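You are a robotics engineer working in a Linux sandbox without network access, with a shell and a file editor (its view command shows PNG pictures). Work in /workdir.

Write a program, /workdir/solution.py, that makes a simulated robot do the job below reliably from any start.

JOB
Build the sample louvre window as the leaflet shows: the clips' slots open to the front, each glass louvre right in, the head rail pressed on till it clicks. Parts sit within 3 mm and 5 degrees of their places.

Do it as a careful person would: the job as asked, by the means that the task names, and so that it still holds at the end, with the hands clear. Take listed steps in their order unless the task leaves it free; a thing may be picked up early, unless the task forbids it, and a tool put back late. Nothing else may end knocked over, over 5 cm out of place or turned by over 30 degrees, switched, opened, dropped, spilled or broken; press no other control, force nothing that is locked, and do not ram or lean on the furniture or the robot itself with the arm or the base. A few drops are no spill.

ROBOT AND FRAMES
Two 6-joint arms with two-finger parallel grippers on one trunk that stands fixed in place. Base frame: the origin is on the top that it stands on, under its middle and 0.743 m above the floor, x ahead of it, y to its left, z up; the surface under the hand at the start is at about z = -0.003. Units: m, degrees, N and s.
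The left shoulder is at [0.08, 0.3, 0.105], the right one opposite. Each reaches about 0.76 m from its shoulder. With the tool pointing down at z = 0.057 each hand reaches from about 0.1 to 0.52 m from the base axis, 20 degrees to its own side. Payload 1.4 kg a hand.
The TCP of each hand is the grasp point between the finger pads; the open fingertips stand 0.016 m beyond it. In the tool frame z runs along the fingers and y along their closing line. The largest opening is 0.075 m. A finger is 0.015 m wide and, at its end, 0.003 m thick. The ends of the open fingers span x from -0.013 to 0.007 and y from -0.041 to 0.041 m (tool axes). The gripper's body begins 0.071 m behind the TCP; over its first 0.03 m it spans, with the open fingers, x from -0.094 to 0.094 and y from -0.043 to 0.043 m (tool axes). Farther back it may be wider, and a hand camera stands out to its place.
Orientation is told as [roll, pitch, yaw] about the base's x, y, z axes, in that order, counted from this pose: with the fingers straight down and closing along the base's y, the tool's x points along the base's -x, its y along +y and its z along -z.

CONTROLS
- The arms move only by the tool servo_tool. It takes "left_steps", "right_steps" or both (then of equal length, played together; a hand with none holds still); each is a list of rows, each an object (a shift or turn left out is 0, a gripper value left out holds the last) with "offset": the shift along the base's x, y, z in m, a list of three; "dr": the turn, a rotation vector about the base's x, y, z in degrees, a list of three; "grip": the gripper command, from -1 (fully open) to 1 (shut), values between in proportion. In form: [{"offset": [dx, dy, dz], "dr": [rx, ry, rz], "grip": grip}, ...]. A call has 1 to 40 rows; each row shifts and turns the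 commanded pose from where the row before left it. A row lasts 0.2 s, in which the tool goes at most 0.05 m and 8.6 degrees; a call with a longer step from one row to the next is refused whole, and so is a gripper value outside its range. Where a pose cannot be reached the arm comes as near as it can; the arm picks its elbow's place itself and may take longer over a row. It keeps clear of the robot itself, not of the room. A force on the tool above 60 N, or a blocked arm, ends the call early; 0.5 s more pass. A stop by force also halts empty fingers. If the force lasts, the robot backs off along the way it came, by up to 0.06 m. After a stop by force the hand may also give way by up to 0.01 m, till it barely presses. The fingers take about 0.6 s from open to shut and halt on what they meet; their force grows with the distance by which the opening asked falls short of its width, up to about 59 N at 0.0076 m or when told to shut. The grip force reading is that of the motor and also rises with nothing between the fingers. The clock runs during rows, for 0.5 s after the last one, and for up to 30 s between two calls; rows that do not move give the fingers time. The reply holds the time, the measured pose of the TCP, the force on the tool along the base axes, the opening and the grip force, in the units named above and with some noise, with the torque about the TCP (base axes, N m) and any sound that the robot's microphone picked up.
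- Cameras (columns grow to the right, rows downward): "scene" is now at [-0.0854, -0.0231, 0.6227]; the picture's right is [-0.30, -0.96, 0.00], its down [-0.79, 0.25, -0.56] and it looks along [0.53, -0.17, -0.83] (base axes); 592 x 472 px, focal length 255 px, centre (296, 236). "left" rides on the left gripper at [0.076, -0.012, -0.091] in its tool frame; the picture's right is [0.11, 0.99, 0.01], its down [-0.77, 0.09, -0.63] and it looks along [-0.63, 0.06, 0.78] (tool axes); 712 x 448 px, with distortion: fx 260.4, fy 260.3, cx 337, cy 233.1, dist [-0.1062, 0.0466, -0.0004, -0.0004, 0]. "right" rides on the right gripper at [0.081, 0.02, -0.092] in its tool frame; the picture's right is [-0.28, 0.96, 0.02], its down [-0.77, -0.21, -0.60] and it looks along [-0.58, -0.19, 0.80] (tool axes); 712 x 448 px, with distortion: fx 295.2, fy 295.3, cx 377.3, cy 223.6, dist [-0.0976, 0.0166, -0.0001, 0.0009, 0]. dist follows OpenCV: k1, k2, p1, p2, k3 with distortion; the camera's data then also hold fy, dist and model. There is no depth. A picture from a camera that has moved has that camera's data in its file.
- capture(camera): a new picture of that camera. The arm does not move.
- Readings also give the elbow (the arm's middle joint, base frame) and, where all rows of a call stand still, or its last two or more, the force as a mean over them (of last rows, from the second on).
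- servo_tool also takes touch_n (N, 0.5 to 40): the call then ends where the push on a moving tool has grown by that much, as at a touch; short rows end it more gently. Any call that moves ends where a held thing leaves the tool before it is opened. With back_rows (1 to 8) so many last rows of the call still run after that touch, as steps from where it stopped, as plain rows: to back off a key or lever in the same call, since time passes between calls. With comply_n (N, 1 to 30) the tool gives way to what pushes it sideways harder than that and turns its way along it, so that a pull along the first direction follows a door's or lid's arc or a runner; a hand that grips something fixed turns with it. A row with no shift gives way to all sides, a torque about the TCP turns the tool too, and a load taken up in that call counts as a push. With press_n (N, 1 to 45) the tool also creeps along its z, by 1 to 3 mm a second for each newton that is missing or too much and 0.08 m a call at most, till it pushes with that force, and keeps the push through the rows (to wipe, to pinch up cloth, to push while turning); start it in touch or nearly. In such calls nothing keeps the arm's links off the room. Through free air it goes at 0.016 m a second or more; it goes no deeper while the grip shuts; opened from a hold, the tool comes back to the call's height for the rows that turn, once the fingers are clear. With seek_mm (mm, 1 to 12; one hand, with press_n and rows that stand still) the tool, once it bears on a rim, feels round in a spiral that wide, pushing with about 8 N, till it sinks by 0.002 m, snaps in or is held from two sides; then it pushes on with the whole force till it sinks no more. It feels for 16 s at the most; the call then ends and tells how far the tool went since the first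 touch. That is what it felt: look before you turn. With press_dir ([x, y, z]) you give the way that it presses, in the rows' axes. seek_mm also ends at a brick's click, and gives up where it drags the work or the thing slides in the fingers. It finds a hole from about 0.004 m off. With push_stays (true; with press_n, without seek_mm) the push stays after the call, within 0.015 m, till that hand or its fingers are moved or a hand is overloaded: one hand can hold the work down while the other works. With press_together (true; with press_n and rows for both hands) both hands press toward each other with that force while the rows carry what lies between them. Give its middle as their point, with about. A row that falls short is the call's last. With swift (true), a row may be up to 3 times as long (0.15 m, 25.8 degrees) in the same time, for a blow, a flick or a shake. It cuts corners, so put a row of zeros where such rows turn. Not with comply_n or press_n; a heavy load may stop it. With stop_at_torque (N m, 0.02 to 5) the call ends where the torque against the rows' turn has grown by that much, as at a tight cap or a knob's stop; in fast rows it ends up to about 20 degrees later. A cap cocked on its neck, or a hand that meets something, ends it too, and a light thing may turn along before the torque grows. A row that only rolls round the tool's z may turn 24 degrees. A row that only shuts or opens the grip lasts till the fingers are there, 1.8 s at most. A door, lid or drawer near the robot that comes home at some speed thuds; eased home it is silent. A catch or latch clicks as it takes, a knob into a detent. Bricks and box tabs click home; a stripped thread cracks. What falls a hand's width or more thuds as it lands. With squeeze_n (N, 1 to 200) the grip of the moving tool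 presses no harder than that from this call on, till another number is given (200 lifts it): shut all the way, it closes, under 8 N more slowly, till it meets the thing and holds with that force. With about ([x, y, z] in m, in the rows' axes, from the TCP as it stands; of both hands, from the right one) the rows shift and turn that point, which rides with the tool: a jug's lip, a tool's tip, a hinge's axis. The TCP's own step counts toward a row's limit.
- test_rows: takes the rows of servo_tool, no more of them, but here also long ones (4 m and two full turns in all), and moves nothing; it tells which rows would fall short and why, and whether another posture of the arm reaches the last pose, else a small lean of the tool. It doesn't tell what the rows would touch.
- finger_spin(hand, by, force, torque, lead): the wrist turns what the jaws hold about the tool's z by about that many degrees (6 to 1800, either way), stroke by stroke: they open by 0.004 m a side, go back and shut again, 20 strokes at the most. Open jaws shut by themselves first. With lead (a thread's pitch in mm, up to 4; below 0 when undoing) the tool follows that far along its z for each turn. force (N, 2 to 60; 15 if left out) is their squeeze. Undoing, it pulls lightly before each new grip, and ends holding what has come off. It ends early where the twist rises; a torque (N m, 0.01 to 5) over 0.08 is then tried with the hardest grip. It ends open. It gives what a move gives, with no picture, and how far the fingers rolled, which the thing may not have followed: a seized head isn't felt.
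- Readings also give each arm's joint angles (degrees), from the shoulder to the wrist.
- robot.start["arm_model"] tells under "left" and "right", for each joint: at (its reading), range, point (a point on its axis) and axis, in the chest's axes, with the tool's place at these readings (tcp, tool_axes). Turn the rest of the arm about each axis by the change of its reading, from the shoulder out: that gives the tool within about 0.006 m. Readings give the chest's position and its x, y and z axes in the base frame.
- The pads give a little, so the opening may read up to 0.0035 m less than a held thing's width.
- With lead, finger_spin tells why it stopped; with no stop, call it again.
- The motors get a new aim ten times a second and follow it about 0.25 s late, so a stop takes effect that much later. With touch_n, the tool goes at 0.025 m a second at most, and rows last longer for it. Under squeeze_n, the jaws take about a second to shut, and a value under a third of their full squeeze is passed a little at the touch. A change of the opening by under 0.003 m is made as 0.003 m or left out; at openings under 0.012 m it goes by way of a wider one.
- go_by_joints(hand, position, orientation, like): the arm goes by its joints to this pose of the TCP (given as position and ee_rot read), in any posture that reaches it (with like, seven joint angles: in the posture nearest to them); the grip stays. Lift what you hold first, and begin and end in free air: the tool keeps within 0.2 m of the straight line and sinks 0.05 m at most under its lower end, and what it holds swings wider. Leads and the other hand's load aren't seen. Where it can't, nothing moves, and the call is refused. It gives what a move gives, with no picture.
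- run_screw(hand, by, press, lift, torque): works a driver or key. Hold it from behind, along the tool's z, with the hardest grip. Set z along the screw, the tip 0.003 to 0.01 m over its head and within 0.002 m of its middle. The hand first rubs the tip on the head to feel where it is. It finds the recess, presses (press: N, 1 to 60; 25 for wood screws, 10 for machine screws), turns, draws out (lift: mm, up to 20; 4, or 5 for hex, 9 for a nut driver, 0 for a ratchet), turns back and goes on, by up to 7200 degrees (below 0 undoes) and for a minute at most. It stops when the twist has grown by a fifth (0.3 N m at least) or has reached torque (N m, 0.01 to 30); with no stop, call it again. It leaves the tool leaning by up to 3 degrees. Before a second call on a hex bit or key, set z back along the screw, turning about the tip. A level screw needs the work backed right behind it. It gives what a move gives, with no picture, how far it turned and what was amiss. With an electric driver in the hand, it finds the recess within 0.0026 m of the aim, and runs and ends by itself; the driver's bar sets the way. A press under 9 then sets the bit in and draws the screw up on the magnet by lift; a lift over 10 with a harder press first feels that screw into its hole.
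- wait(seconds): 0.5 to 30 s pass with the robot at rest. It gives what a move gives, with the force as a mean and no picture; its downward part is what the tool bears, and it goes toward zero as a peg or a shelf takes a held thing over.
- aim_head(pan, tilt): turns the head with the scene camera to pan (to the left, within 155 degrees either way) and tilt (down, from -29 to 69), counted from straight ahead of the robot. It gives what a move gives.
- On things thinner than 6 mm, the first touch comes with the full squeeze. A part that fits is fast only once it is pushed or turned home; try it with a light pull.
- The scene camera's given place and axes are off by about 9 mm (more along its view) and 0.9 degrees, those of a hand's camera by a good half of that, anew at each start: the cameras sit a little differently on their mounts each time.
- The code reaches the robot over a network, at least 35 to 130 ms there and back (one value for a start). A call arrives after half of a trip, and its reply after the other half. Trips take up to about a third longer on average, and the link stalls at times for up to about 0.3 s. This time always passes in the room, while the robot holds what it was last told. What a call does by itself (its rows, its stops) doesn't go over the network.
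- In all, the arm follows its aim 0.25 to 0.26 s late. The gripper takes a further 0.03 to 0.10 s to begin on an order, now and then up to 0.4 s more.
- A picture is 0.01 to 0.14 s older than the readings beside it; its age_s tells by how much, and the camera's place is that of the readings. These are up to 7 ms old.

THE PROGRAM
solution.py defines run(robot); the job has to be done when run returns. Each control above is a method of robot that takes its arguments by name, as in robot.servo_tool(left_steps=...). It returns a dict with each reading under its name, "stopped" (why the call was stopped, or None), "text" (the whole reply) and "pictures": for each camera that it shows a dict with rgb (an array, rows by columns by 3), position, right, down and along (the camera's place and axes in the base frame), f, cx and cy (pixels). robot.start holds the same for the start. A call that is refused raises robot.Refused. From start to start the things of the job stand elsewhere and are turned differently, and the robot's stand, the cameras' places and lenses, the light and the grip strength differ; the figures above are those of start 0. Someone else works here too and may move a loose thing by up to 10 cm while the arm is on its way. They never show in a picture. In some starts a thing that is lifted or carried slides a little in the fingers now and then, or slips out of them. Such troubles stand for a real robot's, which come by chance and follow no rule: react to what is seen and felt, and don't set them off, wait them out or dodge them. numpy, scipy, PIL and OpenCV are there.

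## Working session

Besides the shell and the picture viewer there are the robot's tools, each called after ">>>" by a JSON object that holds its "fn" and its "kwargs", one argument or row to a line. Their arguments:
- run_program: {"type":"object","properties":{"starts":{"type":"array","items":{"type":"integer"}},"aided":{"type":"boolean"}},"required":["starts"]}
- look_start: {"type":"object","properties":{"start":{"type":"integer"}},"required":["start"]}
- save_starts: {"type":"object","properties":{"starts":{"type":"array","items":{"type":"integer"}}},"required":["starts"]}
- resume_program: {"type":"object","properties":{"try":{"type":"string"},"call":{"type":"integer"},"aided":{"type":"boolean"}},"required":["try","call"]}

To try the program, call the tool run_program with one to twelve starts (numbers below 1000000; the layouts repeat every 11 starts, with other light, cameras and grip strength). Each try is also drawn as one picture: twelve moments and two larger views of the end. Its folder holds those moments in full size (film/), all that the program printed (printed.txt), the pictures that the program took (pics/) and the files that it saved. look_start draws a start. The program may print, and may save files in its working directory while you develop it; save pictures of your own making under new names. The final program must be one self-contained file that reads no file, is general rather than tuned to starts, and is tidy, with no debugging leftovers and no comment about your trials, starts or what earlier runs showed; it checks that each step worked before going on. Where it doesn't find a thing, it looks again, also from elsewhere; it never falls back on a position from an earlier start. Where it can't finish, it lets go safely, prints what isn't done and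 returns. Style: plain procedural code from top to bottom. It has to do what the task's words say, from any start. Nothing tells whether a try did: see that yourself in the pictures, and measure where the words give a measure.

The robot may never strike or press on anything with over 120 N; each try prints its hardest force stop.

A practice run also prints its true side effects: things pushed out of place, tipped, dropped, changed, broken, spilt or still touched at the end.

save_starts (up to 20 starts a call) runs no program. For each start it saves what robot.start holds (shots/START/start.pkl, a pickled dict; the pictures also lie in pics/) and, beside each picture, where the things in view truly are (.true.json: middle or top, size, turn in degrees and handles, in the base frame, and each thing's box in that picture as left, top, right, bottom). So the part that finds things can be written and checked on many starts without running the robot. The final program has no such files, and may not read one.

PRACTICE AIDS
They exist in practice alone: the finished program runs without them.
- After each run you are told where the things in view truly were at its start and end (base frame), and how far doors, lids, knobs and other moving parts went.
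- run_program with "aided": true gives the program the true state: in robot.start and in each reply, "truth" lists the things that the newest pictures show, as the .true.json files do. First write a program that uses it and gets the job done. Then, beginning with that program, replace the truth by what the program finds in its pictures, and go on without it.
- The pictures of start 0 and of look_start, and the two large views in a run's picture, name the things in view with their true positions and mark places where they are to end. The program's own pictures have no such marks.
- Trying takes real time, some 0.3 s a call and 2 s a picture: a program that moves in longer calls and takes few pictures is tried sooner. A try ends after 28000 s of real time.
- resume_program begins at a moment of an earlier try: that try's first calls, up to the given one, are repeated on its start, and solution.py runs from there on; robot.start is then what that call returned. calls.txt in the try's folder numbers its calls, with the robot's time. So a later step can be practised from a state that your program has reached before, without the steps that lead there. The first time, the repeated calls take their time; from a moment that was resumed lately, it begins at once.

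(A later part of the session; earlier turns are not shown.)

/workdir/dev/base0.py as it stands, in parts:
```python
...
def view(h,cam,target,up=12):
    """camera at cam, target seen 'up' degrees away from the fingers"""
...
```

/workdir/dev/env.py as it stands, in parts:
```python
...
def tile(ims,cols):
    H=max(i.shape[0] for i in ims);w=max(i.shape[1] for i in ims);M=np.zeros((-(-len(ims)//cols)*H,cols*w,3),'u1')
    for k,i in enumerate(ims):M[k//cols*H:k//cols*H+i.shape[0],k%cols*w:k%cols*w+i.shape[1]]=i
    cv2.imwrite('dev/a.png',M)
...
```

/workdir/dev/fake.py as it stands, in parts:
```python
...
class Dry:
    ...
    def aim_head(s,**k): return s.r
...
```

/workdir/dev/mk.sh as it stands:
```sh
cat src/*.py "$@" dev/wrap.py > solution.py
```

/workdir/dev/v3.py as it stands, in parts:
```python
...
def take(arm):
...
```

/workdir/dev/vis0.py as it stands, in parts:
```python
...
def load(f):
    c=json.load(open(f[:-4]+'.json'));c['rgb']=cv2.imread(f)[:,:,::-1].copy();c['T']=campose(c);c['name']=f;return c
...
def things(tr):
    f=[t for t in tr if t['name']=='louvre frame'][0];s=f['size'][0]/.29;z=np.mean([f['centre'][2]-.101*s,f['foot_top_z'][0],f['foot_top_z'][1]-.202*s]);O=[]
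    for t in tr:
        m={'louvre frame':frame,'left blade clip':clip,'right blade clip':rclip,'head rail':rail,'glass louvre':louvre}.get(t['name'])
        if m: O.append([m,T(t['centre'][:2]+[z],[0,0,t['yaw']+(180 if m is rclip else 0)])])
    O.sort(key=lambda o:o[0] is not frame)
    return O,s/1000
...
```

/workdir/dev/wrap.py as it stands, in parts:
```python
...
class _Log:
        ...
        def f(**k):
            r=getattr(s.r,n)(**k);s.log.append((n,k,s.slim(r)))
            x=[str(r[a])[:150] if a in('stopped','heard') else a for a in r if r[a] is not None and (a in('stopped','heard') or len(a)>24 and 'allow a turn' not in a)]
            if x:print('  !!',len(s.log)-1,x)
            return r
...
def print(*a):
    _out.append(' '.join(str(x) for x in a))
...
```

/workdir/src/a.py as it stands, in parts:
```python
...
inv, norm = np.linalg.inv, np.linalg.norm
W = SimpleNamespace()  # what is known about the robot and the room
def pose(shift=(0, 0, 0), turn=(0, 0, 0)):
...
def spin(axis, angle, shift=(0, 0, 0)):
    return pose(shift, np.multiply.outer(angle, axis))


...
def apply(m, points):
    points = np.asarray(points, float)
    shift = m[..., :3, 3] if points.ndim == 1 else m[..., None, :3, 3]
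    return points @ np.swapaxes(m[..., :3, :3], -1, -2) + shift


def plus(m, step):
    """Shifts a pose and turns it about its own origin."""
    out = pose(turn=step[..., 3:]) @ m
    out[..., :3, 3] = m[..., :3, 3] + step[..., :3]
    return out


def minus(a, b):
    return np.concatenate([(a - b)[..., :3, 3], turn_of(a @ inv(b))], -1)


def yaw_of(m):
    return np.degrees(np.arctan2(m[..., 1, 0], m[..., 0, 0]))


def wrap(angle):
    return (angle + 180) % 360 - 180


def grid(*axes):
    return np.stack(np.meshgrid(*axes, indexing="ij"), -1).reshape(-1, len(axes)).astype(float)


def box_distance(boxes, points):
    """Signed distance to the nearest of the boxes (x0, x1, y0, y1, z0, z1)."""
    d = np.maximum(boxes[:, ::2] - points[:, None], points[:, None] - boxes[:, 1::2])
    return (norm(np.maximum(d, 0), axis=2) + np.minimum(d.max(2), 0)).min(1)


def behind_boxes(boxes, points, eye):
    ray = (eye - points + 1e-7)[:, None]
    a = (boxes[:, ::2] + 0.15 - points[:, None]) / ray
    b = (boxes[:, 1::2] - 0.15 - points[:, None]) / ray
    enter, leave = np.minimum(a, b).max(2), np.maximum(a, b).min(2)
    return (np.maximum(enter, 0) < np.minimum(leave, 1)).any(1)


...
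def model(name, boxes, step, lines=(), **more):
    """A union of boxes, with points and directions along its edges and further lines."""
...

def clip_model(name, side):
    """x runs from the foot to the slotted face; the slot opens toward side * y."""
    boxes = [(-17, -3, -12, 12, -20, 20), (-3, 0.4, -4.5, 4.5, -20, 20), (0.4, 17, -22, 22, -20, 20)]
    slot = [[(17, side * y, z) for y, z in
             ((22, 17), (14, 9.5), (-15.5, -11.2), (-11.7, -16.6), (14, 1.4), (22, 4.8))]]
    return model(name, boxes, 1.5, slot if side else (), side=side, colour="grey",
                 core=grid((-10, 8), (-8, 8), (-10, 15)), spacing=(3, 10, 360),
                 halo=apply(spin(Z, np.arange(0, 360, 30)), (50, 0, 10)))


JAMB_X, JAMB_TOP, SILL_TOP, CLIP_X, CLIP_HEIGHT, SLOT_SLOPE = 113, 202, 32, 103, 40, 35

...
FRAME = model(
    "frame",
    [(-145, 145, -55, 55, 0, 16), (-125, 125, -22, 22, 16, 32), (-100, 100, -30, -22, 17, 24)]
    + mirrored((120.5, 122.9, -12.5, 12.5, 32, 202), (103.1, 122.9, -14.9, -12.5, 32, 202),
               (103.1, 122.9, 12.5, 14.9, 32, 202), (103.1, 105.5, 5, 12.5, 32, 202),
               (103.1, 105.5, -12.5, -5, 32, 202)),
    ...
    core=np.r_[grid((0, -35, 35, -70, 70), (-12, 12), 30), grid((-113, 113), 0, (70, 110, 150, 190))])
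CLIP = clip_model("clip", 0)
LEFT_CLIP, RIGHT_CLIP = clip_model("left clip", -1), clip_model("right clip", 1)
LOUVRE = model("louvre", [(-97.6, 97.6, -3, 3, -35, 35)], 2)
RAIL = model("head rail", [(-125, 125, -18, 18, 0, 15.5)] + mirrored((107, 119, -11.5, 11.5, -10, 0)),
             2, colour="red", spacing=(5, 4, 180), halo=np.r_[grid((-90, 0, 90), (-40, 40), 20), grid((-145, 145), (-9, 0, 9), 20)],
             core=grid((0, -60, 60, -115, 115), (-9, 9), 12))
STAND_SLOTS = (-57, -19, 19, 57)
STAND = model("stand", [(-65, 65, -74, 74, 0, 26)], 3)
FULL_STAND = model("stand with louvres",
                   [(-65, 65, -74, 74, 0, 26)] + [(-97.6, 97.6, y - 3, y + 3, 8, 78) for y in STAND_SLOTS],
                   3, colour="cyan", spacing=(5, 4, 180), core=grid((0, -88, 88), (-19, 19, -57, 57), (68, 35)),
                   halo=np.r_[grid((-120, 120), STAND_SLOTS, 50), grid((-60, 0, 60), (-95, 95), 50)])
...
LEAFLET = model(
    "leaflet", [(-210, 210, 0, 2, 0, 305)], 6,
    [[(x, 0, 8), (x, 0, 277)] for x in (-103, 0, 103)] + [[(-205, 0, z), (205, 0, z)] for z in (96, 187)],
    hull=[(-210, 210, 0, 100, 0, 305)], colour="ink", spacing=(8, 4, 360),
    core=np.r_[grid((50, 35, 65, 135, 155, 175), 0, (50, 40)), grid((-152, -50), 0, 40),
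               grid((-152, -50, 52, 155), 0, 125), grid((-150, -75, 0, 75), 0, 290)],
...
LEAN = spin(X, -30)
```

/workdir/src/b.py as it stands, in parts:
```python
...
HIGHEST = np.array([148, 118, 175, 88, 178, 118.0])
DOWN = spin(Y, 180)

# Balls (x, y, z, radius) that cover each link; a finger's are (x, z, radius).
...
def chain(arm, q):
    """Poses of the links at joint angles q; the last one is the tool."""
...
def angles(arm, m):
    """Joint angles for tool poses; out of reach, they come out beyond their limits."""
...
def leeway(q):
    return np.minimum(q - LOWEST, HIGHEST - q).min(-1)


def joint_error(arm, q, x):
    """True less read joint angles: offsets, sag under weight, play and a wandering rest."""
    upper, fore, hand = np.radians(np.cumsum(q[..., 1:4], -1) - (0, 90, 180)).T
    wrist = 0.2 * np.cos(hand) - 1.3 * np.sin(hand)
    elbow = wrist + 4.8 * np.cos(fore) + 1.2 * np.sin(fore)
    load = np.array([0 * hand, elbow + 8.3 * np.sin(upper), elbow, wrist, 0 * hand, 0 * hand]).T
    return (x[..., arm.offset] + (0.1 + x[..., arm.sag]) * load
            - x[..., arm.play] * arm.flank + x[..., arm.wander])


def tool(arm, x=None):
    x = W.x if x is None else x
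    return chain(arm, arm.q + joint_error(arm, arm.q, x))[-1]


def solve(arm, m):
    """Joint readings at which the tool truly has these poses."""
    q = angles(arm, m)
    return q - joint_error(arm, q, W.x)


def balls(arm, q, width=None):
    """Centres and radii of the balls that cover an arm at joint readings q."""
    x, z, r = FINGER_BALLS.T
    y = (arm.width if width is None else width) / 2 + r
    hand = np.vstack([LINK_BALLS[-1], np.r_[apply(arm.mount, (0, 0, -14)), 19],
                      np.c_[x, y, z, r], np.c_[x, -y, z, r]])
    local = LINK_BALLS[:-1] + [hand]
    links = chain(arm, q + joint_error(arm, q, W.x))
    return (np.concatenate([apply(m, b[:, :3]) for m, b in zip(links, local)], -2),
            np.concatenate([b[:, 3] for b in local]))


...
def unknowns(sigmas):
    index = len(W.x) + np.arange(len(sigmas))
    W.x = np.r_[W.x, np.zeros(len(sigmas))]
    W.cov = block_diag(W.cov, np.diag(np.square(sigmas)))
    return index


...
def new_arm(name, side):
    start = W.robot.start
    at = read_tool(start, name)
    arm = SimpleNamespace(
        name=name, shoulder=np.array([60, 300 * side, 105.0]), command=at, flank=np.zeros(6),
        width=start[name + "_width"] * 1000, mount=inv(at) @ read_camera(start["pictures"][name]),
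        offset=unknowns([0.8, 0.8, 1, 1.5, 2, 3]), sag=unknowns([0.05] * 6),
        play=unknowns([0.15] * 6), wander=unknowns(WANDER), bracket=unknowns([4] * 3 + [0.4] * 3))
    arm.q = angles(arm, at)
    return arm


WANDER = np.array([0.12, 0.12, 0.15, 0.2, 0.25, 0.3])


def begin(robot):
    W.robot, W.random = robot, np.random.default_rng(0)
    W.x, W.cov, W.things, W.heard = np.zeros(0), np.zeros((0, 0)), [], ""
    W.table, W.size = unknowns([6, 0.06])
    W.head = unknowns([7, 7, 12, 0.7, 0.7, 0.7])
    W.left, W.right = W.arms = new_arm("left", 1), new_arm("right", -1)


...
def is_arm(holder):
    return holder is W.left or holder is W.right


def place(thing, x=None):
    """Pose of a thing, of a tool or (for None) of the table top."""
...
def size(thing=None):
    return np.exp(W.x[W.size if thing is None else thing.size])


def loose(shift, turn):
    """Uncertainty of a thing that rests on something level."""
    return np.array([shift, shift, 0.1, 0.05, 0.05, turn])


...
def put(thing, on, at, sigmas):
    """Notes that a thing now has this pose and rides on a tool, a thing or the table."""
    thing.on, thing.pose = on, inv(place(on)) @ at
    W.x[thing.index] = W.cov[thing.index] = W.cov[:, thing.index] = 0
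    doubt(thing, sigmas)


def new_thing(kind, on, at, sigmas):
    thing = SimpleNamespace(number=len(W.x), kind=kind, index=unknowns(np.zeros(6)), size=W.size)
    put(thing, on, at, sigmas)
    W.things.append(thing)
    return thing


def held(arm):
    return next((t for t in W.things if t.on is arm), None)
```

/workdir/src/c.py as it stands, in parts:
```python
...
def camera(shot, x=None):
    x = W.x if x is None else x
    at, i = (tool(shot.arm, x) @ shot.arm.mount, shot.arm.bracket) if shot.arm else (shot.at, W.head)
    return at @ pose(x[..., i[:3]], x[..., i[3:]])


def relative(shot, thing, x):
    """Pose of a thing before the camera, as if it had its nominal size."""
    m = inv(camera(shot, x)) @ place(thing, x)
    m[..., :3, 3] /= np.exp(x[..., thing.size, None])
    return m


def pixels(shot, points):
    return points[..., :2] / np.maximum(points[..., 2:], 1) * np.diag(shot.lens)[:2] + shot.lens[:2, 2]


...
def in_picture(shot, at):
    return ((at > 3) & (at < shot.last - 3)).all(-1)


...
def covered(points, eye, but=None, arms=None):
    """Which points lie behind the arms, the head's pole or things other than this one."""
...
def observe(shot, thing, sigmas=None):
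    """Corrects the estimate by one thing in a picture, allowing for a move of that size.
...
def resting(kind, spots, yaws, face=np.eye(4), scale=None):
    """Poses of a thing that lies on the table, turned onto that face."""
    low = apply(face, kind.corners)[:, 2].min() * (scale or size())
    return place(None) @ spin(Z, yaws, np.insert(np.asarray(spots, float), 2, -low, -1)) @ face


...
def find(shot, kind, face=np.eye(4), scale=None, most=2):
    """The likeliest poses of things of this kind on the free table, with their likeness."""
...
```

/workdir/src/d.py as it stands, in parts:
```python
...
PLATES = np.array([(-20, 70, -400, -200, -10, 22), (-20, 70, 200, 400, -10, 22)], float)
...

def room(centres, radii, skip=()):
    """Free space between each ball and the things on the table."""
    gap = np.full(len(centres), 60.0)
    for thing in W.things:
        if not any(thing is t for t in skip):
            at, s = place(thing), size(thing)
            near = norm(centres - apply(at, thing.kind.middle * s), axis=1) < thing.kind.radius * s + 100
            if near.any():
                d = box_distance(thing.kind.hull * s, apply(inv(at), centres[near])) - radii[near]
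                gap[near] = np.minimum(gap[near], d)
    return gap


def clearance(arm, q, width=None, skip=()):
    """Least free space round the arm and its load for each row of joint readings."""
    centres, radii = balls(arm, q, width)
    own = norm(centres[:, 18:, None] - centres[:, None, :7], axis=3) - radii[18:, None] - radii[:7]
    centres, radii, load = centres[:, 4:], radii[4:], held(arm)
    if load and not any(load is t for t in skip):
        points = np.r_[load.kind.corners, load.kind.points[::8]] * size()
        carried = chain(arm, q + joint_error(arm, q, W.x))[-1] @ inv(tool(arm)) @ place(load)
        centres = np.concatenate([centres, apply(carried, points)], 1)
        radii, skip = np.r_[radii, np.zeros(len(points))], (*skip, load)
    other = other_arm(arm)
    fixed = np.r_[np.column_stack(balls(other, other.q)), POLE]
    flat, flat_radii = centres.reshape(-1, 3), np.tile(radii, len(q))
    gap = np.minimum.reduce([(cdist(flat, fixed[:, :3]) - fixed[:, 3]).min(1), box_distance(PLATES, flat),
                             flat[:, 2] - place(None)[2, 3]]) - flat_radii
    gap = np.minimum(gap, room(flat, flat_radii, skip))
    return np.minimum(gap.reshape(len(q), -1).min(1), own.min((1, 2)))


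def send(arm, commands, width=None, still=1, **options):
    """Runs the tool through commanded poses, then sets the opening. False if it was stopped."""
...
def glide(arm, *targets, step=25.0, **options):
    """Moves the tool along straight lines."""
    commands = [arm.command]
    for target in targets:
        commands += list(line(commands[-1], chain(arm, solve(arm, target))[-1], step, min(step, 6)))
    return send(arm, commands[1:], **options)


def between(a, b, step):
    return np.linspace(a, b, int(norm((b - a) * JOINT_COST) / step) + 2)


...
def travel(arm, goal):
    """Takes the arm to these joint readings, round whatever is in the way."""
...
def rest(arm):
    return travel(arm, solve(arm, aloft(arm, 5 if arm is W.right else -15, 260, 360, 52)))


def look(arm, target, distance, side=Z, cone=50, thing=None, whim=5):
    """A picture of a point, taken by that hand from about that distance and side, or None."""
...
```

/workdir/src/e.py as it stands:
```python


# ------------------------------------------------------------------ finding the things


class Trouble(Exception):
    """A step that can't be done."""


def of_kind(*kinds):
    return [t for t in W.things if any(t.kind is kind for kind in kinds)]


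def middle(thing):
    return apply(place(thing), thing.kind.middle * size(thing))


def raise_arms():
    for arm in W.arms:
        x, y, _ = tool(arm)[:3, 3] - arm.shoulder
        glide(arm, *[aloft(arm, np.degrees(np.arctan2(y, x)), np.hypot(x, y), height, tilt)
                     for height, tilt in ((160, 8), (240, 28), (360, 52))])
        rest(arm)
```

View /workdir/dev/a.png

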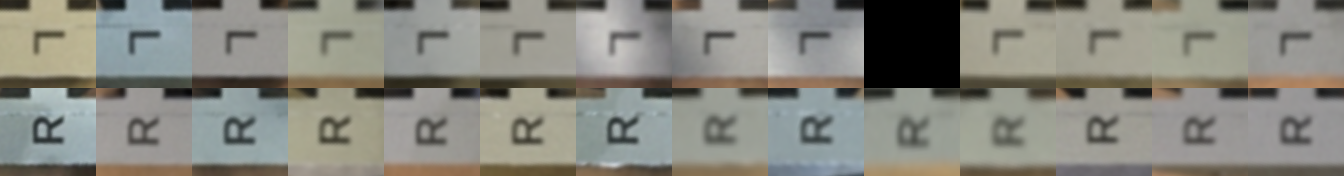

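```bash
cd /workdir; python - <<'E'
import re
s=open('src/b.py').read()
s=s.replace('''def tool(arm, x=None):
    x = W.x if x is None else x
    return chain(arm, arm.q + joint_error(arm, arm.q, x))[-1]
''','''def footing(arm, x):
    return plus(pose(arm.shoulder), x[..., arm.base]) @ pose(-arm.shoulder)


def links(arm, q, x):
    """True poses of the links at joint readings q."""
    base = footing(arm, x)
    return [base @ m for m in chain(arm, q + joint_error(arm, q, x))]


def tool(arm, x=None):
    return links(arm, arm.q, W.x if x is None else x)[-1]
''')
s=s.replace("    q = angles(arm, m)\n    return q - joint","    q = angles(arm, inv(footing(arm, W.x)) @ m)\n    return q - joint")
s=s.replace("    links = chain(arm, q + joint_error(arm, q, W.x))\n","").replace("zip(links, local)","zip(links(arm, q, W.x), local)")
s=s.replace("        play=unknowns([0.15] * 6), wander=unknowns(WANDER), bracket=unknowns([4] * 3 + [0.4] * 3))","        play=unknowns([0.07] * 6), wander=unknowns(WANDER), bracket=unknowns([4] * 3 + [0.4] * 3),\n        base=unknowns([4, 4, 2, 0.6, 0.6, 0.1]))")
s=s.replace("(0.1 + x[..., arm.sag])","(0.07 + x[..., arm.sag])").replace("- x[..., arm.play] * arm.flank","- (0.07 + x[..., arm.play]) * arm.flank")
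s=s.replace("\n\nWANDER = np.array([0.12, 0.12, 0.15, 0.2, 0.25, 0.3])\n","").replace("DOWN = spin(Y, 180)\n","WANDER = np.array([0.1, 0.1, 0.1, 0.15, 0.18, 0.22])\nDOWN = spin(Y, 180)\n")
open('src/b.py','w').write(s)
s=open('src/d.py').read()
s=s.replace("chain(arm, q + joint_error(arm, q, W.x))[-1] @ inv(tool","links(arm, q, W.x)[-1] @ inv(tool")
s=s.replace('''def between(a, b''','''def settle(arm, target, tolerance=1.5, rounds=3):
    """Adds to the command what the soft joints fall short by."""
    for _ in range(rounds):
        miss = minus(target, tool(arm))
        if max(norm(miss[:3]), norm(miss[3:])) > tolerance:
            send(arm, [plus(arm.command, np.clip(miss, -4.5, 4.5))])


def between(a, b''')
open('src/d.py','w').write(s)
s=open('src/a.py').read()
a=s.index('def clip_model');b=s.index('JAMB_X, JAMB_TOP')
s=s[:a]+'''def grips_round(point, turn, backs):
    """Tool poses that close along the turned y axis through a point, from all sides."""
    return np.array([pose(point, turn) @ spin(Y, angle) @ spin(Z, flip, (0, 0, -back))
                     for back in backs for flip in (0, 180) for angle in range(0, 360, 10)])


def clip_model(name, side, letter):
    """x runs from the foot to the slotted face; the slot opens toward side * y."""
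    boxes = [(-17, -3, -12, 12, -20, 20), (-3, 0.4, -4.5, 4.5, -20, 20), (0.4, 17, -22, 22, -20, 20)]
    slot = [[(17, side * y, z) for y, z in
             ((22, 17), (14, 9.5), (-15.5, -11.2), (-11.7, -16.6), (14, 1.4), (22, 4.8))]]
    grips = [grips_round(point, turn, [back]) for back in (8, 17, 24)
             for point, turn in (((8, 0, 0), 0 * Z), ((0, 0, 0), 90 * Z), ((5, 0, 0), 90 * X))]
    return model(name, boxes, 1.5, slot if side else (), side=side, letter=letter, colour="grey",
                 core=grid((-10, 8), (-8, 8), (-10, 15)), spacing=(3, 10, 360),
                 halo=apply(spin(Z, np.arange(0, 360, 30)), (50, 0, 10)), grips=np.concatenate(grips),
                 faces=pose(turn=[0 * X, 90 * X, -90 * X, 90 * Y, -90 * Y, 180 * X]))


'''+s[b:]
s=s.replace('''CLIP = clip_model("clip", 0)
LEFT_CLIP, RIGHT_CLIP = clip_model("left clip", -1), clip_model("right clip", 1)''','''CLIP = clip_model("clip", 0, None)
LEFT_CLIP = clip_model("left clip", -1, [(6.3, 4), (6.3, -2.9), (11.2, -2.9)])
RIGHT_CLIP = clip_model("right clip", 1, [(11, -3.2), (11, 3.3), (7, 3.3), (6, 1.8), (7, 0.2), (11, 0.2),
                                          (8.5, 0.2), (5.4, -3.2)])''')
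s=s.replace("core=grid((0, -60, 60, -115, 115), (-9, 9), 12))","core=grid((0, -60, 60, -115, 115), (-9, 9), 12), faces=spin(X, [0, 90, -90, 180]),\n             grips=np.concatenate([grips_round((x, 0, 8), 0 * Z, (6, 14)) for x in (0, -45, 45, -90, 90)]))")
open('src/a.py','w').write(s)
E
cat >> src/e.py <<'E'


def tones(shot, thing, points):
    """The picture's logarithmic colours at points of a thing, and which of them are in view."""
    m, lens = relative(shot, thing, W.x), camera(shot)
    at = pixels(shot, apply(m, points))
    seen = (in_picture(shot, at) & ~behind_boxes(thing.kind.boxes[:2], points, inv(m)[:3, 3])
            & ~covered(apply(place(thing), points * size()), lens[:3, 3], thing))
    tone = cv2.remap(shot.tone, np.float32([at]), None, cv2.INTER_LINEAR, borderMode=cv2.BORDER_REPLICATE)
    return 2 * np.log(tone[0]), seen


def read_letter(shot, clip):
    """The kind of a clip by the letter on its top, or None if that can't be read."""
    points, fits = grid(np.arange(3.5, 14, 0.5), np.arange(-6, 6.6, 0.5), 20), []
    tone, seen = tones(shot, clip, points)
    level = np.c_[points[:, :2], np.ones(len(points))]
    ink = level @ np.linalg.lstsq(level, tone[:, 1], rcond=None)[0] - tone[:, 1]
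    blur = 0.4 + 0.5 * norm(camera(shot)[:3, 3] - middle(clip)) / shot.lens[0, 0]
    for kind in (LEFT_CLIP, RIGHT_CLIP):
        stroke = np.linspace(kind.letter[:-1], kind.letter[1:], 15).reshape(-1, 2)
        fits.append(max(
            np.corrcoef(ink, np.exp(-(cdist(points[:, :2] + d, stroke).min(1) / blur) ** 2 / 2))[0, 1]
            for d in grid((-0.7, 0, 0.7), (-0.7, 0, 0.7))) if seen.all() and ink.std() > 0.02 else 0)
    note("letter", np.round(fits, 2))  # dev
    if max(fits) > 0.65 and abs(fits[0] - fits[1]) > 0.2:
        return (LEFT_CLIP, RIGHT_CLIP)[np.argmax(fits)]
    return None


def nose_evidence(shot):
    """Above zero if the sill's nose is on the side where the estimate has it."""
    evidence = 0
    for side in (-1, 1):
        rows = [tones(shot, W.frame, grid(range(-90, 91, 6), side * y, z))
                for y, z in ((28, 19), (38, 16), (10, 32))]
        seen = np.all([row[1] for row in rows], 0)
        if seen.sum() > 8:
            nose, base, sill = (np.median(row[0][seen] @ (1, -1, 0)) for row in rows)
            evidence -= side * (np.clip((nose - base) / max(sill - base, 0.1), 0, 1) - 0.5)
    note("nose", round(evidence, 2))  # dev
    return evidence


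def adopt(shot, kind, at, sigmas):
    """Adds a thing that was found, if its edges bear it out."""
    thing = new_thing(kind, None, at, sigmas)
    if observe(shot, thing) and (kind is not CLIP or read_letter(shot, thing)):
        return thing
    W.things.pop()
    W.x, W.cov = W.x[:-6], W.cov[:-6, :-6]
    return None


def find_big_things():
    """Finds the frame, the louvres' stand and the rail from the head; returns hints of clips."""
    for pan, tilt in ((-15, 55), (0, 45), (-30, 45), (15, 60)):
        W.robot.aim_head(pan=pan, tilt=tilt)
        shot = take(None)
        for kind in (FRAME, FULL_STAND, RAIL):
            for rate, at in [] if of_kind(kind) else find(shot, kind):
                if rate > 0.25 and adopt(shot, kind, at, loose(12, 3)):
                    break
        if len(W.things) == 3:
            W.frame, W.stand, W.rail = (of_kind(kind)[0] for kind in (FRAME, FULL_STAND, RAIL))
            return shot
    raise Trouble("the frame, the louvres and the head rail were not all found")


def find_leaflet(shot, least):
    found = [(rate, scale, at) for scale in (0.92, 0.96, 1, 1.04, 1.08)
             for rate, at in find(shot, LEAFLET, LEAN, scale, 1) if rate > least]
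    if found:
        _, scale, at = max(found, key=lambda f: f[0])
        note("leaflet", round(_, 2), scale, at[:2, 3])  # dev
        leaflet = new_thing(LEAFLET, None, at, loose(15, 2))
        leaflet.size = unknowns([0.03])[0]
        W.x[leaflet.size] = np.log(scale)
        observe(shot, leaflet)


def study(shot):
    """Checks the known things in a picture of the survey and adds the clips that are new in it."""
    if shot is None or observe(shot, W.frame) is False:
        return
    for thing in W.things:
        if thing is not W.frame and thing.kind is not LEAFLET:
            observe(shot, thing)
    W.front += nose_evidence(shot)
    if len(of_kind(LEFT_CLIP, RIGHT_CLIP)) < 8:
        for rate, at in find(shot, CLIP, most=5):
            if rate > 0.3 and norm(at[:3, 3] - camera(shot)[:3, 3]) < 1.3 * shot.lens[0, 0]:
                clip = adopt(shot, CLIP, at, loose(4, 4))
                if clip:
                    clip.kind = read_letter(shot, clip)


def survey():
    """Finds all things and, by seeing them from many sides, the errors of both arms."""
    raise_arms()
    shot = find_big_things()
    find_leaflet(shot, 0.42)
    hints = [at[:3, 3] for rate, at in find(shot, CLIP, most=12)]
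    W.front, W.headroom = 0, 45
    for i in range(6):
        shot = look(W.left, middle(W.frame), 330, cone=75, thing=W.frame, whim=3000)
        study(shot)
        if shot and i and not of_kind(LEAFLET):
            find_leaflet(shot, 0.45 - 0.02 * i)
    for distance in (260, 200):
        study(look(W.left, middle(W.stand), distance, thing=W.stand, whim=300))
    rest(W.left)
    for _ in range(5):
        study(look(W.right, middle(W.frame), 300, cone=60, thing=W.frame, whim=3000))
    study(look(W.right, middle(W.rail), 280, thing=W.rail))
    for spot in hints[:9] + list(grid((600, 450, 150, 300, 750), (-300, -100, -450, 80), 20)):
        clips = of_kind(LEFT_CLIP, RIGHT_CLIP)
        if len(clips) < 8 and room(spot[None], np.zeros(1))[0] > 10:
            study(look(W.right, spot, 220, whim=30))
    if W.front < 0:
        W.frame.pose = W.frame.pose @ spin(Z, 180)
    W.stand.kind, W.headroom = STAND, 0
    for y in STAND_SLOTS:
        new_thing(LOUVRE, W.stand, place(W.stand) @ pose(np.array([0, y, 43]) * size()), (1, 0.7, 0.3, 1, 0.2, 0.3))
    feet = [apply(place(t), t.kind.corners * size(t) * (0.6 if t is W.rail else 1))[:, :2]
            for t in of_kind(FRAME, STAND, RAIL, LEFT_CLIP, RIGHT_CLIP, LEAFLET)]
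    W.top = cv2.convexHull(np.float32(np.vstack(feet + [grid(0, (-380, 350))])))
    rest(W.right)
E
python - <<'E'
s=open('/workdir/src/d.py').read()
s=s.replace("flat[:, 2] - place(None)[2, 3]])","flat[:, 2] - place(None)[2, 3] - W.headroom])")
open('/workdir/src/d.py','w').write(s)
s=open('/workdir/src/b.py').read()
s=s.replace("W.robot, W.random = robot, np.random.default_rng(0)","W.robot, W.random, W.headroom = robot, np.random.default_rng(0), 0")
open('/workdir/src/b.py','w').write(s)
E
cat > src/f.py <<'E'


# ------------------------------------------------------------------ picking and placing


def width_across(thing, grip):
    """Width of a thing between the fingers."""
    body = grid(*thing.kind.hull[-1].reshape(3, 2))
    return np.ptp(body @ grip[:3, 1]) * size()


def opening_for(thing, grip):
    return min(75, width_across(thing, grip) + 22)


def scaled(m):
    m = np.array(m)
    m[..., :3, 3] *= size()
    return m


def before(m, distance=45):
    """Where the tool stands before it goes in to grip."""
    return pose(Z * distance / 2) @ m @ pose(-Z * distance * 0.7)


def ease(arm, thing, at, grips):
    """Free space for each grip on a thing at that pose; below zero if it can't be had."""
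    poses = at @ grips
    gap = np.full(len(poses), -1.0)
    i = np.flatnonzero(poses[:, 2, 2] < -0.4)
    for back in (0, 45):
        i = i[leeway(solve(arm, before(poses[i], back))) > 3] if len(i) else i
    gap[i] = 20
    for back in (0, 22, 45):
        if len(i):
            free = clearance(arm, solve(arm, before(poses[i], back)), opening_for(thing, grips[0]), [thing])
            gap[i] = np.minimum(gap[i], free - 2)
            i = i[gap[i] > 0]
    return gap


def check(arm, *things, sigmas=None):
    """Takes a picture with that hand and says whether all these things are where they should be."""
    shot = take(arm)
    return all([observe(shot, t, SLIP if is_arm(t.on) else loose(4, 3) if sigmas is None else sigmas)
                for t in things])


SLIP = np.array([3, 0.5, 3, 1, 6, 1])


def holds(arm, thing):
    return abs(arm.width - width_across(thing, inv(thing.pose))) < 4


def pick(arm, thing, grip, lift=40):
    """Grips a thing and lifts it. False, with the hand empty, if the thing wasn't there."""
    opening = opening_for(thing, grip)
    send(arm, [], opening, still=0)
    if not travel(arm, solve(arm, before(place(thing) @ grip))):
        return False
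    if not check(arm, thing):
        search(thing)
        return False
    target = place(thing) @ grip
    glide(arm, before(target, 30), target, step=12)
    settle(arm, target, 2.5, 2)
    send(arm, [], 0, still=0)
    put(thing, arm, plus(tool(arm), (minus(target, tool(arm)))) @ inv(grip), SLIP * (1, 3, 1, 1, 1, 1))
    thing.pose[1, 3] = inv(grip)[1, 3]
    note("picked", thing.kind.name, arm.width, minus(target, tool(arm)))  # dev
    if holds(arm, thing) and lift:
        glide(arm, pose(Z * lift) @ target, step=12)
    if holds(arm, thing) and check(arm, thing):
        note("grip", minus(inv(tool(arm)) @ place(thing), inv(grip)))  # dev
        return True
    glide(arm, target, step=12)
    let_go(arm, thing, target @ inv(grip))
    return False


def carrying(arm, at):
    """The tool pose that brings what the hand holds to this pose."""
    return at @ inv(place(held(arm))) @ tool(arm)


def let_go(arm, thing, at):
    """Opens the hand on a thing that rests on the table, backs off and sees where it is."""
    send(arm, [], opening_for(thing, inv(thing.pose)), still=0)
    put(thing, None, at, loose(3, 3))
    glide(arm, before(tool(arm)), step=15)
    if not check(arm, thing, sigmas=loose(8, 10)):
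        search(thing)


def set_down(arm, at):
    thing = held(arm)
    if not travel(arm, solve(arm, pose(Z * 40) @ carrying(arm, at))):
        raise Trouble("no way to set down the " + thing.kind.name)
    check(arm, thing)
    glide(arm, pose(Z * 3) @ carrying(arm, at), step=12)
    settle(arm, carrying(arm, at), 1.5, 1)
    let_go(arm, thing, at)


def search(thing):
    raise Trouble("lost the " + thing.kind.name)


def free_spots(thing, near, avoid=()):
    """Places on the table with room for a thing, the handiest first, clear of poses of the frame."""
    spots = grid(range(120, 600, 20), range(-560, 200, 20), 15)
    spots = spots[[cv2.pointPolygonTest(W.top, (x, y), True) > 30 for x, y, _ in spots]]
    gap = np.minimum(room(spots, np.zeros(len(spots)), [thing], 110), box_distance(PLATES, spots))
    for at in avoid:
        gap = np.minimum(gap, box_distance(FRAME.hull * size(), apply(inv(at), spots)) - 5)
    cost, chosen = norm(spots[:, :2] - near[:2], axis=1) / 8 - gap, []
    for i in np.argsort(cost):
        if gap[i] > 38 and all(norm(spots[i, :2] - c) > 60 for c in chosen):
            chosen.append(spots[i, :2])
    return chosen[:10]


def plan_move(thing, finals, avoid=()):
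    """First step (arm, grip, new pose) of the regrips that lead to one of the right hand's final grips."""
    grips = scaled(thing.kind.grips)
    bias = np.tile(np.linspace(0, 14, len(grips)), 2) + np.repeat([6, 0], len(grips))

    def options(at):
        return np.concatenate([ease(arm, thing, at, grips) for arm in W.arms])

    now = options(place(thing))
    faces = thing.kind.faces[:1 if place(thing)[2, 2] > 0.9 else None]
    for spot in free_spots(thing, (middle(thing) + (350, -300, 0)) / 2, avoid) if now.max() > 0 else ():
        poses = np.concatenate([resting(thing.kind, spot, np.arange(0, 360, 20), face) for face in faces])
        value = np.array([ease(W.right, thing, at, finals).max() for at in poses])
        if value.max() <= 0:
            continue
        twist = [abs(solve(W.right, at @ finals)[:, 5]).min() for at in poses]
        value, best = np.where(value > 0, value - np.divide(twist, 8), -np.inf), []
        table = np.array([options(at) for at in poses])
        table = np.where(table > 0, table / 2 - bias / 2 - 30, -np.inf)
        for _ in range(4):
            onward = table + value[:, None]
            value = np.maximum(value, (table + onward.max(0)).max(1))
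        onward += np.where(now > 0, now - bias, -np.inf)
        if np.isfinite(onward.max()):
            i, j = np.unravel_index(onward.argmax(), onward.shape)
            return W.arms[j // len(grips)], grips[j % len(grips)], poses[i]
    return None


def shift(thing, finals, avoid=()):
    """Sets a thing down where it is better to take. False if no hand can do that."""
    move = plan_move(thing, finals, avoid)
    if move:
        arm, grip, at = move
        note("shift", thing.kind.name, thing.number, arm.name, middle(thing), at[:2, 3], yaw_of(at))  # dev
        if pick(arm, thing, grip):
            set_down(arm, at)
        if arm is W.left:
            rest(arm)
    return bool(move)


def fetch(things, finals):
    """Gets one of the things into the right hand with one of the final grips."""
    for _ in range(10):
        gaps = np.array([ease(W.right, thing, place(thing), finals) for thing in things])
        if gaps.max() > 0:
            i, j = np.unravel_index(gaps.argmax(), gaps.shape)
            if pick(W.right, things[i], finals[j]):
                return things[i]
        elif not any(shift(thing, finals)
                     for thing in sorted(things, key=lambda t: norm(middle(t) - W.right.shoulder))):
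            break
    raise Trouble("can't get hold of a " + things[0].kind.name)


# ------------------------------------------------------------------ the frame


def clip_grips(kind):
    """Across the clip's width, with the hand leaning toward the right shoulder once it is in the frame."""
    if kind is LEFT_CLIP:
        return scaled([spin(Z, 180, (15, 0, 9)) @ spin(Y, 180 - 42)])
    return scaled([spin(Y, 180 - 28, (5, 0, 12))])


def frame_way():
    """Poses through which to slide the frame: in line with the right arm, its front to the left one."""
    start, ways = place(W.frame), []
    rim = np.r_[grid(range(-145, 146, 29), (-55, 0, 55), 10), grid((-125, 125), 0, (100, 200))] * size()
    small = of_kind(LEFT_CLIP, RIGHT_CLIP, RAIL)
    share = np.linspace(0, 1, 25)[:, None]
    for bearing, reach, dx, dy in grid(range(18, 39, 4), (330, 345, 360), (0, -40, 40), (0, 40, 80)):
        goal = resting(FRAME, apply(spin(Z, bearing, W.right.shoulder), X * reach)[:2], bearing + 180)
        way = pose(np.sin(share * np.pi) * (dx, dy, 0)) @ plus(start, share * minus(goal, start))
        points = apply(way, rim).reshape(-1, 3)
        gap = np.minimum(room(points, 0 * points[:, 0], small + [W.frame]), box_distance(PLATES, points)).min()
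        front = room(apply(goal, rim), 0 * rim[:, 0], small + [W.frame], 130).min()
        swept = [t for t in small if box_distance(FRAME.hull * size(), apply(
            inv(way) @ place(t), t.kind.points[::10] * size()).reshape(-1, 3)).min() < 4]
        cost = 3 * max(0, 20 - gap) - front / 4 + 8 * len(swept) + abs(bearing - 29) / 2 + (abs(dx) + dy) / 20
        ways.append((cost, way, swept))
    return min(ways, key=lambda w: w[0])[1:]


def turn_frame():
    """Clears the way and slides the frame, held by a jamb, to where both hands can work on it."""
    way, swept = frame_way()
    note("way", way[-1][:2, 3], yaw_of(way[0]), yaw_of(way[-1]), len(swept))  # dev
    for thing in swept:
        if thing is not W.rail:
            shift(thing, clip_grips(thing.kind), way)
    arm, frame = W.right, W.frame
    grips = scaled([spin(Y, 180 + tilt, (side * JAMB_X, 0, JAMB_TOP - 32)) @ spin(Z, flip)
                    for tilt in (0, -12, 12, -24, 24) for side in (-1, 1) for flip in (0, 180)])
    for _ in range(4):
        free = ease(arm, frame, place(frame), grips) > 0
        fine = [ok & (leeway(q) > 4) & (clearance(arm, q, 30, [frame]) > 8)
                for ok, q in zip(free, (solve(arm, way @ grip) for grip in grips))]
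        reached = np.cumprod(fine, 1).sum(1)
        note("drag", reached)  # dev
        if reached.max() > 1 and pick(arm, frame, grips[reached.argmax()], lift=0):
            grip = inv(way[0]) @ tool(arm)
            glide(arm, *(way[1:reached.max()] @ grip), step=12)
            let_go(arm, frame, way[reached.max() - 1])
            way = way[reached.max() - 1:]
            if len(way) == 1:
                return
    raise Trouble("the frame can't be turned toward the hands")
E
python - <<'E'
s=open('/workdir/src/d.py').read()
s=s.replace("def room(centres, radii, skip=()):","def room(centres, radii, skip=(), most=55):").replace("np.full(len(centres), 60.0)","np.full(len(centres), float(most))").replace("thing.kind.radius * s + 100","thing.kind.radius * s + most + radii")
open('/workdir/src/d.py','w').write(s)
E
cat >> dev/wrap.py <<'E'
def note(*a):print('  @%d'%(len(W.robot.log)-1),*a)
_KINDS={k.name:k for k in(FRAME,CLIP,LEFT_CLIP,RIGHT_CLIP,LOUVRE,RAIL,STAND,FULL_STAND,LEAFLET)}
class _P(_pk.Pickler):
    def persistent_id(s,o):return 'robot' if o is W.robot else o.name if isinstance(o,SimpleNamespace) and hasattr(o,'boxes') else None
def checkpoint(name):
    note('CHECKPOINT',name)
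    with open(f'ck_{name}.pkl','wb') as f:_P(f).dump(vars(W))
def restore(robot,f):
    u=type('U',(_pk.Unpickler,),{'persistent_load':lambda s,n:robot if n=='robot' else _KINDS[n]})(open(f,'rb'));vars(W).update(u.load())
E
cat >> dev/env.py <<'E'
_w=open('dev/wrap.py').read();import pickle as _pk;exec(_w[_w.index('def note'):])
def checkpoint(n):pass
E
cat > dev/t4.py <<'E'

def run(robot):
    begin(robot);survey();checkpoint('survey')
    for t in W.things:note(t.kind.name,t.number,middle(t).round(),yaw_of(place(t)).round())
    turn_frame();checkpoint('frame')
    fetch(of_kind(LEFT_CLIP),clip_grips(LEFT_CLIP));checkpoint('clip')
E
sh dev/mk.sh dev/t4.py; python -c "import solution"
```

```text
(no output)
```

>>> {"fn": "run_program", "kwargs": {
  "starts": [22,32],
  "aided": true
}}

```text
start 22: the program ran to its end; ended at 265 s after 87 calls; force stops 0; side effects: lv left3 is still touched; picture: runs/012_start22/film.png
truly, at the start (base frame, m): louvre frame middle [0.321, -0.163, 0.094], turned -155.0 degrees; left blade clip middle [0.518, -0.406, 0.016], turned -76.0 degrees; right blade clip middle [0.069, -0.081, 0.016], turned 124.0 degrees; glass louvre middle [0.33, 0.125, 0.038], turned 129.0 degrees; left blade clip middle [0.12, -0.133, 0.016], turned 130.0 degrees; right blade clip middle [0.395, -0.431, 0.016], turned -87.0 degrees; glass louvre middle [0.301, 0.102, 0.038], turned 129.0 degrees; left blade clip middle [0.107, 0.095, 0.016], turned -42.0 degrees; right blade clip middle [0.165, -0.047, 0.016], turned -6.0 degrees; glass louvre middle [0.273, 0.079, 0.038], turned 129.0 degrees; left blade clip middle [0.415, -0.51, 0.016], turned 135.0 degrees; right blade clip middle [0.367, -0.327, 0.016],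 turned 93.0 degrees; glass louvre middle [0.245, 0.056, 0.038], turned 129.0 degrees; head rail middle [0.605, -0.337, 0.009], turned 111.0 degrees; blade stand middle [0.287, 0.09, 0.009], turned 129.0 degrees; leaflet middle [0.264, -0.601, 0.129], turned 128.0 degrees
truly, at the end (base frame, m): louvre frame middle [0.357, -0.188, 0.094], turned -163.0 degrees; left blade clip middle [0.518, -0.406, 0.016], turned -76.0 degrees; right blade clip middle [0.069, -0.081, 0.016], turned 124.0 degrees; glass louvre middle [0.33, 0.125, 0.038], turned 129.0 degrees; left blade clip middle [0.12, -0.133, 0.016], turned 130.0 degrees; right blade clip middle [0.395, -0.431, 0.016], turned -87.0 degrees; glass louvre middle [0.301, 0.102, 0.038], turned 129.0 degrees; left blade clip middle [0.107, 0.095, 0.016], turned -42.0 degrees; right blade clip middle [0.165, -0.047, 0.016], turned -6.0 degrees; glass louvre middle [0.273, 0.079, 0.038], turned 129.0 degrees; left blade clip middle [0.414, -0.51, 0.053], turned 135.0 degrees; right blade clip middle [0.367, -0.327, 0.016], turned 93.0 degrees; glass louvre middle [0.245, 0.056, 0.038], turned 129.0 degrees; head rail middle [0.605, -0.337, 0.009], turned 111.0 degrees; leaflet middle [0.245, -0.617, 0.129], turned 133.0 degrees; blade stand middle [0.287, 0.09, 0.009], turned 129.0 degrees

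start 32: the program ran to its end; ended at 252 s after 83 calls; force stops 0; side effects: the hand isn't clear of lv frame; picture: runs/012_start32/film.png
truly, at the start (base frame, m): louvre frame middle [0.426, -0.134, 0.099], turned 63.0 degrees; left blade clip middle [0.666, -0.35, 0.016], turned -27.0 degrees; right blade clip middle [0.703, -0.272, 0.016], turned -43.0 degrees; glass louvre middle [0.374, 0.205, 0.039], turned 157.0 degrees; left blade clip middle [0.243, 0.011, 0.016], turned -24.0 degrees; right blade clip middle [0.178, 0.122, 0.016], turned 0.0 degrees; glass louvre middle [0.359, 0.169, 0.039], turned 157.0 degrees; left blade clip middle [0.064, -0.09, 0.016], turned 166.0 degrees; right blade clip middle [0.626, -0.221, 0.016], turned 28.0 degrees; glass louvre middle [0.343, 0.133, 0.039], turned 157.0 degrees; left blade clip middle [0.249, -0.111, 0.016], turned -171.0 degrees; right blade clip middle [0.565, -0.303, 0.016], turned 152.0 degrees; glass louvre middle [0.328, 0.097, 0.039], turned 157.0 degrees; head rail middle [0.751, -0.153, 0.008], turned 112.0 degrees; blade stand middle [0.351, 0.151, 0.009], turned 157.0 degrees; leaflet middle [0.568, -0.527, 0.127], turned 134.0 degrees
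truly, at the end (base frame, m): louvre frame middle [0.447, -0.15, 0.099], turned 76.0 degrees; left blade clip middle [0.666, -0.35, 0.016], turned -27.0 degrees; right blade clip middle [0.703, -0.272, 0.016], turned -43.0 degrees; glass louvre middle [0.374, 0.205, 0.039], turned 157.0 degrees; left blade clip middle [0.243, 0.011, 0.016], turned -24.0 degrees; right blade clip middle [0.178, 0.122, 0.016], turned 0.0 degrees; glass louvre middle [0.359, 0.169, 0.039], turned 157.0 degrees; left blade clip middle [0.064, -0.09, 0.016], turned 166.0 degrees; right blade clip middle [0.626, -0.221, 0.016], turned 28.0 degrees; glass louvre middle [0.343, 0.133, 0.039], turned 157.0 degrees; left blade clip middle [0.249, -0.111, 0.016], turned -171.0 degrees; right blade clip middle [0.565, -0.303, 0.016], turned 152.0 degrees; glass louvre middle [0.328, 0.097, 0.039], turned 157.0 degrees; head rail middle [0.751, -0.153, 0.008], turned 112.0 degrees; blade stand middle [0.351, 0.151, 0.009], turned 157.0 degrees; leaflet middle [0.516, -0.639, 0.127], turned 159.0 degrees
```

```bash
cd /workdir; for s in 22 32; do f=runs/012_start$s/out.txt; grep nose $f | awk '{printf "%s ",$3}'; echo; grep letter $f | cut -d' ' -f5- | uniq | tr '\n' ' '; echo; grep -v -e '#' -e nose -e letter $f | tail -40; done
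```

```text
-0.5 -0.5 -0.5 -0.5 -0.5 -0.5 0 0 -0.49 -0.23 -0.49 -0.28 -0.26 0 0 0 0 0 0 0 0 0 -0.5 0 0 0 0 0 
[0 0] [0.83 0.46] [0.56 0.74] [0.51 0.76] [0.82 0.41] [0 0] [0.55 0.87] [0.86 0.47] [0 0] [0.56 0.72] [0.54 0.74] [0 0] [0.88 0.43] [0.54 0.73] [0.55 0.71] [0 0] [0.52 0.76] 
  @68 CHECKPOINT survey
  @68 frame 80 [ 327. -159.   96.] -155.0
  @68 stand 86 [291.  93.  12.] 130.0
  @68 head rail 92 [ 611. -332.   11.] 111.0
  @68 left clip 98 [ 126. -131.   18.] 131.0
  @68 right clip 104 [169. -45.  18.] 174.0
  @68 left clip 110 [111.  97.  18.] -42.0
  @68 right clip 116 [153. -43.  18.] -6.0
  @68 left clip 122 [ 525. -401.   18.] -75.0
  @68 right clip 128 [ 373. -324.   19.] -86.0
  @68 left clip 134 [ 422. -506.   18.] 135.0
  @68 right clip 140 [ 75. -79.  19.] -56.0
  @68 louvre 146 [333. 128.  41.] 130.0
  @68 louvre 152 [305. 105.  41.] 130.0
  @68 louvre 158 [277.  81.  40.] 130.0
  @68 louvre 164 [249.  58.  40.] 130.0
  @68 way [ 373.85 -198.02] -154.7735800689457 -162.0 0
  @68 drag [ 0  0  0  0  0  0  0  0  0  0  0  0  0  0  0  0  0 25  0 25]
  @74 picked frame 28.8 [-1.23 -0.42 -1.21  0.01  0.45  0.05]
  @75 grip [ 3.1   0.29 -1.36 -0.38  0.74 -0.17]
  @79 CHECKPOINT frame
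  @85 picked left clip 41.8 [-0.36  0.52  1.31  0.05 -0.14  0.04]
  @87 grip [-2.4   0.   -1.05  0.39 -1.09  0.25]
  @87 CHECKPOINT clip
cpu 64 real 235 calls 88
0.92 0.47 0.48 0.5 0.5 0.29 0 0 1.0 0.5 0.08 0.66 0.66 0 0 0.11 0 0.5 0.5 0 0 0 0.5 0 0 0 0 0.0 0 0 0 
[0.9  0.55] [0.9  0.51] [0.56 0.73] [0.57 0.74] [0.84 0.49] [0.51 0.74] [0.58 0.77] [0.51 0.7 ] [0.54 0.74] [0.19 0.65] [0.54 0.74] [0.57 0.77] [0.58 0.72] [0 0] [0.51 0.75] [0.87 0.48] [0 0] 
  @72 CHECKPOINT survey
  @72 frame 80 [ 425. -128.  102.] 63.0
  @72 stand 86 [346. 155.  12.] 158.0
  @72 head rail 92 [ 750. -143.   12.] 112.0
  @72 left clip 98 [ 247. -107.   19.] -170.0
  @72 left clip 104 [241.  14.  19.] -24.0
  @72 left clip 110 [ 63. -89.  19.] 167.0
  @72 right clip 116 [ 703. -263.   19.] 138.0
  @72 right clip 122 [ 683. -349.   19.] 154.0
  @72 right clip 128 [ 626. -213.   19.] -151.0
  @72 right clip 134 [174. 124.  19.] -179.0
  @72 left clip 140 [ 667. -341.   19.] -26.0
  @72 louvre 146 [368. 209.  43.] 158.0
  @72 louvre 152 [354. 173.  43.] 158.0
  @72 louvre 158 [339. 137.  43.] 158.0
  @72 louvre 164 [324. 101.  43.] 158.0
  @72 way [ 388.11 -193.39] 63.28141429877973 -162.0 0
  @72 drag [0 0 0 0 0 0 0 0 0 0 0 0 0 4 0 0 0 0 0 0]
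  @78 picked frame 30.700000000000003 [ 0.03 -1.02  0.09 -0.07  0.08  0.22]
  @79 grip [-0.56 -0.47 -1.11  0.1   0.1  -0.02]
  !! 82 ['right hand out of reach, approached as far as the arm can']
  @83 drag [0 0 0 0 0 0 0 0 0 0 0 0 0 0 0 0 0 0 0 0]
  @83 drag [0 0 0 0 0 0 0 0 0 0 0 0 0 0 0 0 0 0 0 0]
  @83 drag [0 0 0 0 0 0 0 0 0 0 0 0 0 0 0 0 0 0 0 0]
Traceback (most recent call last):
  File "solution.py", line 1210, in run
    try:_run(L)
        ~~~~^^^
  File "solution.py", line 1182, in run
    turn_frame();checkpoint('frame')
    ~~~~~~~~~~^^
  File "solution.py", line 1177, in turn_frame
    raise Trouble("the frame can't be turned toward the hands")
<run_path>.Trouble: the frame can't be turned toward the hands

cpu 59 real 218 calls 84
```

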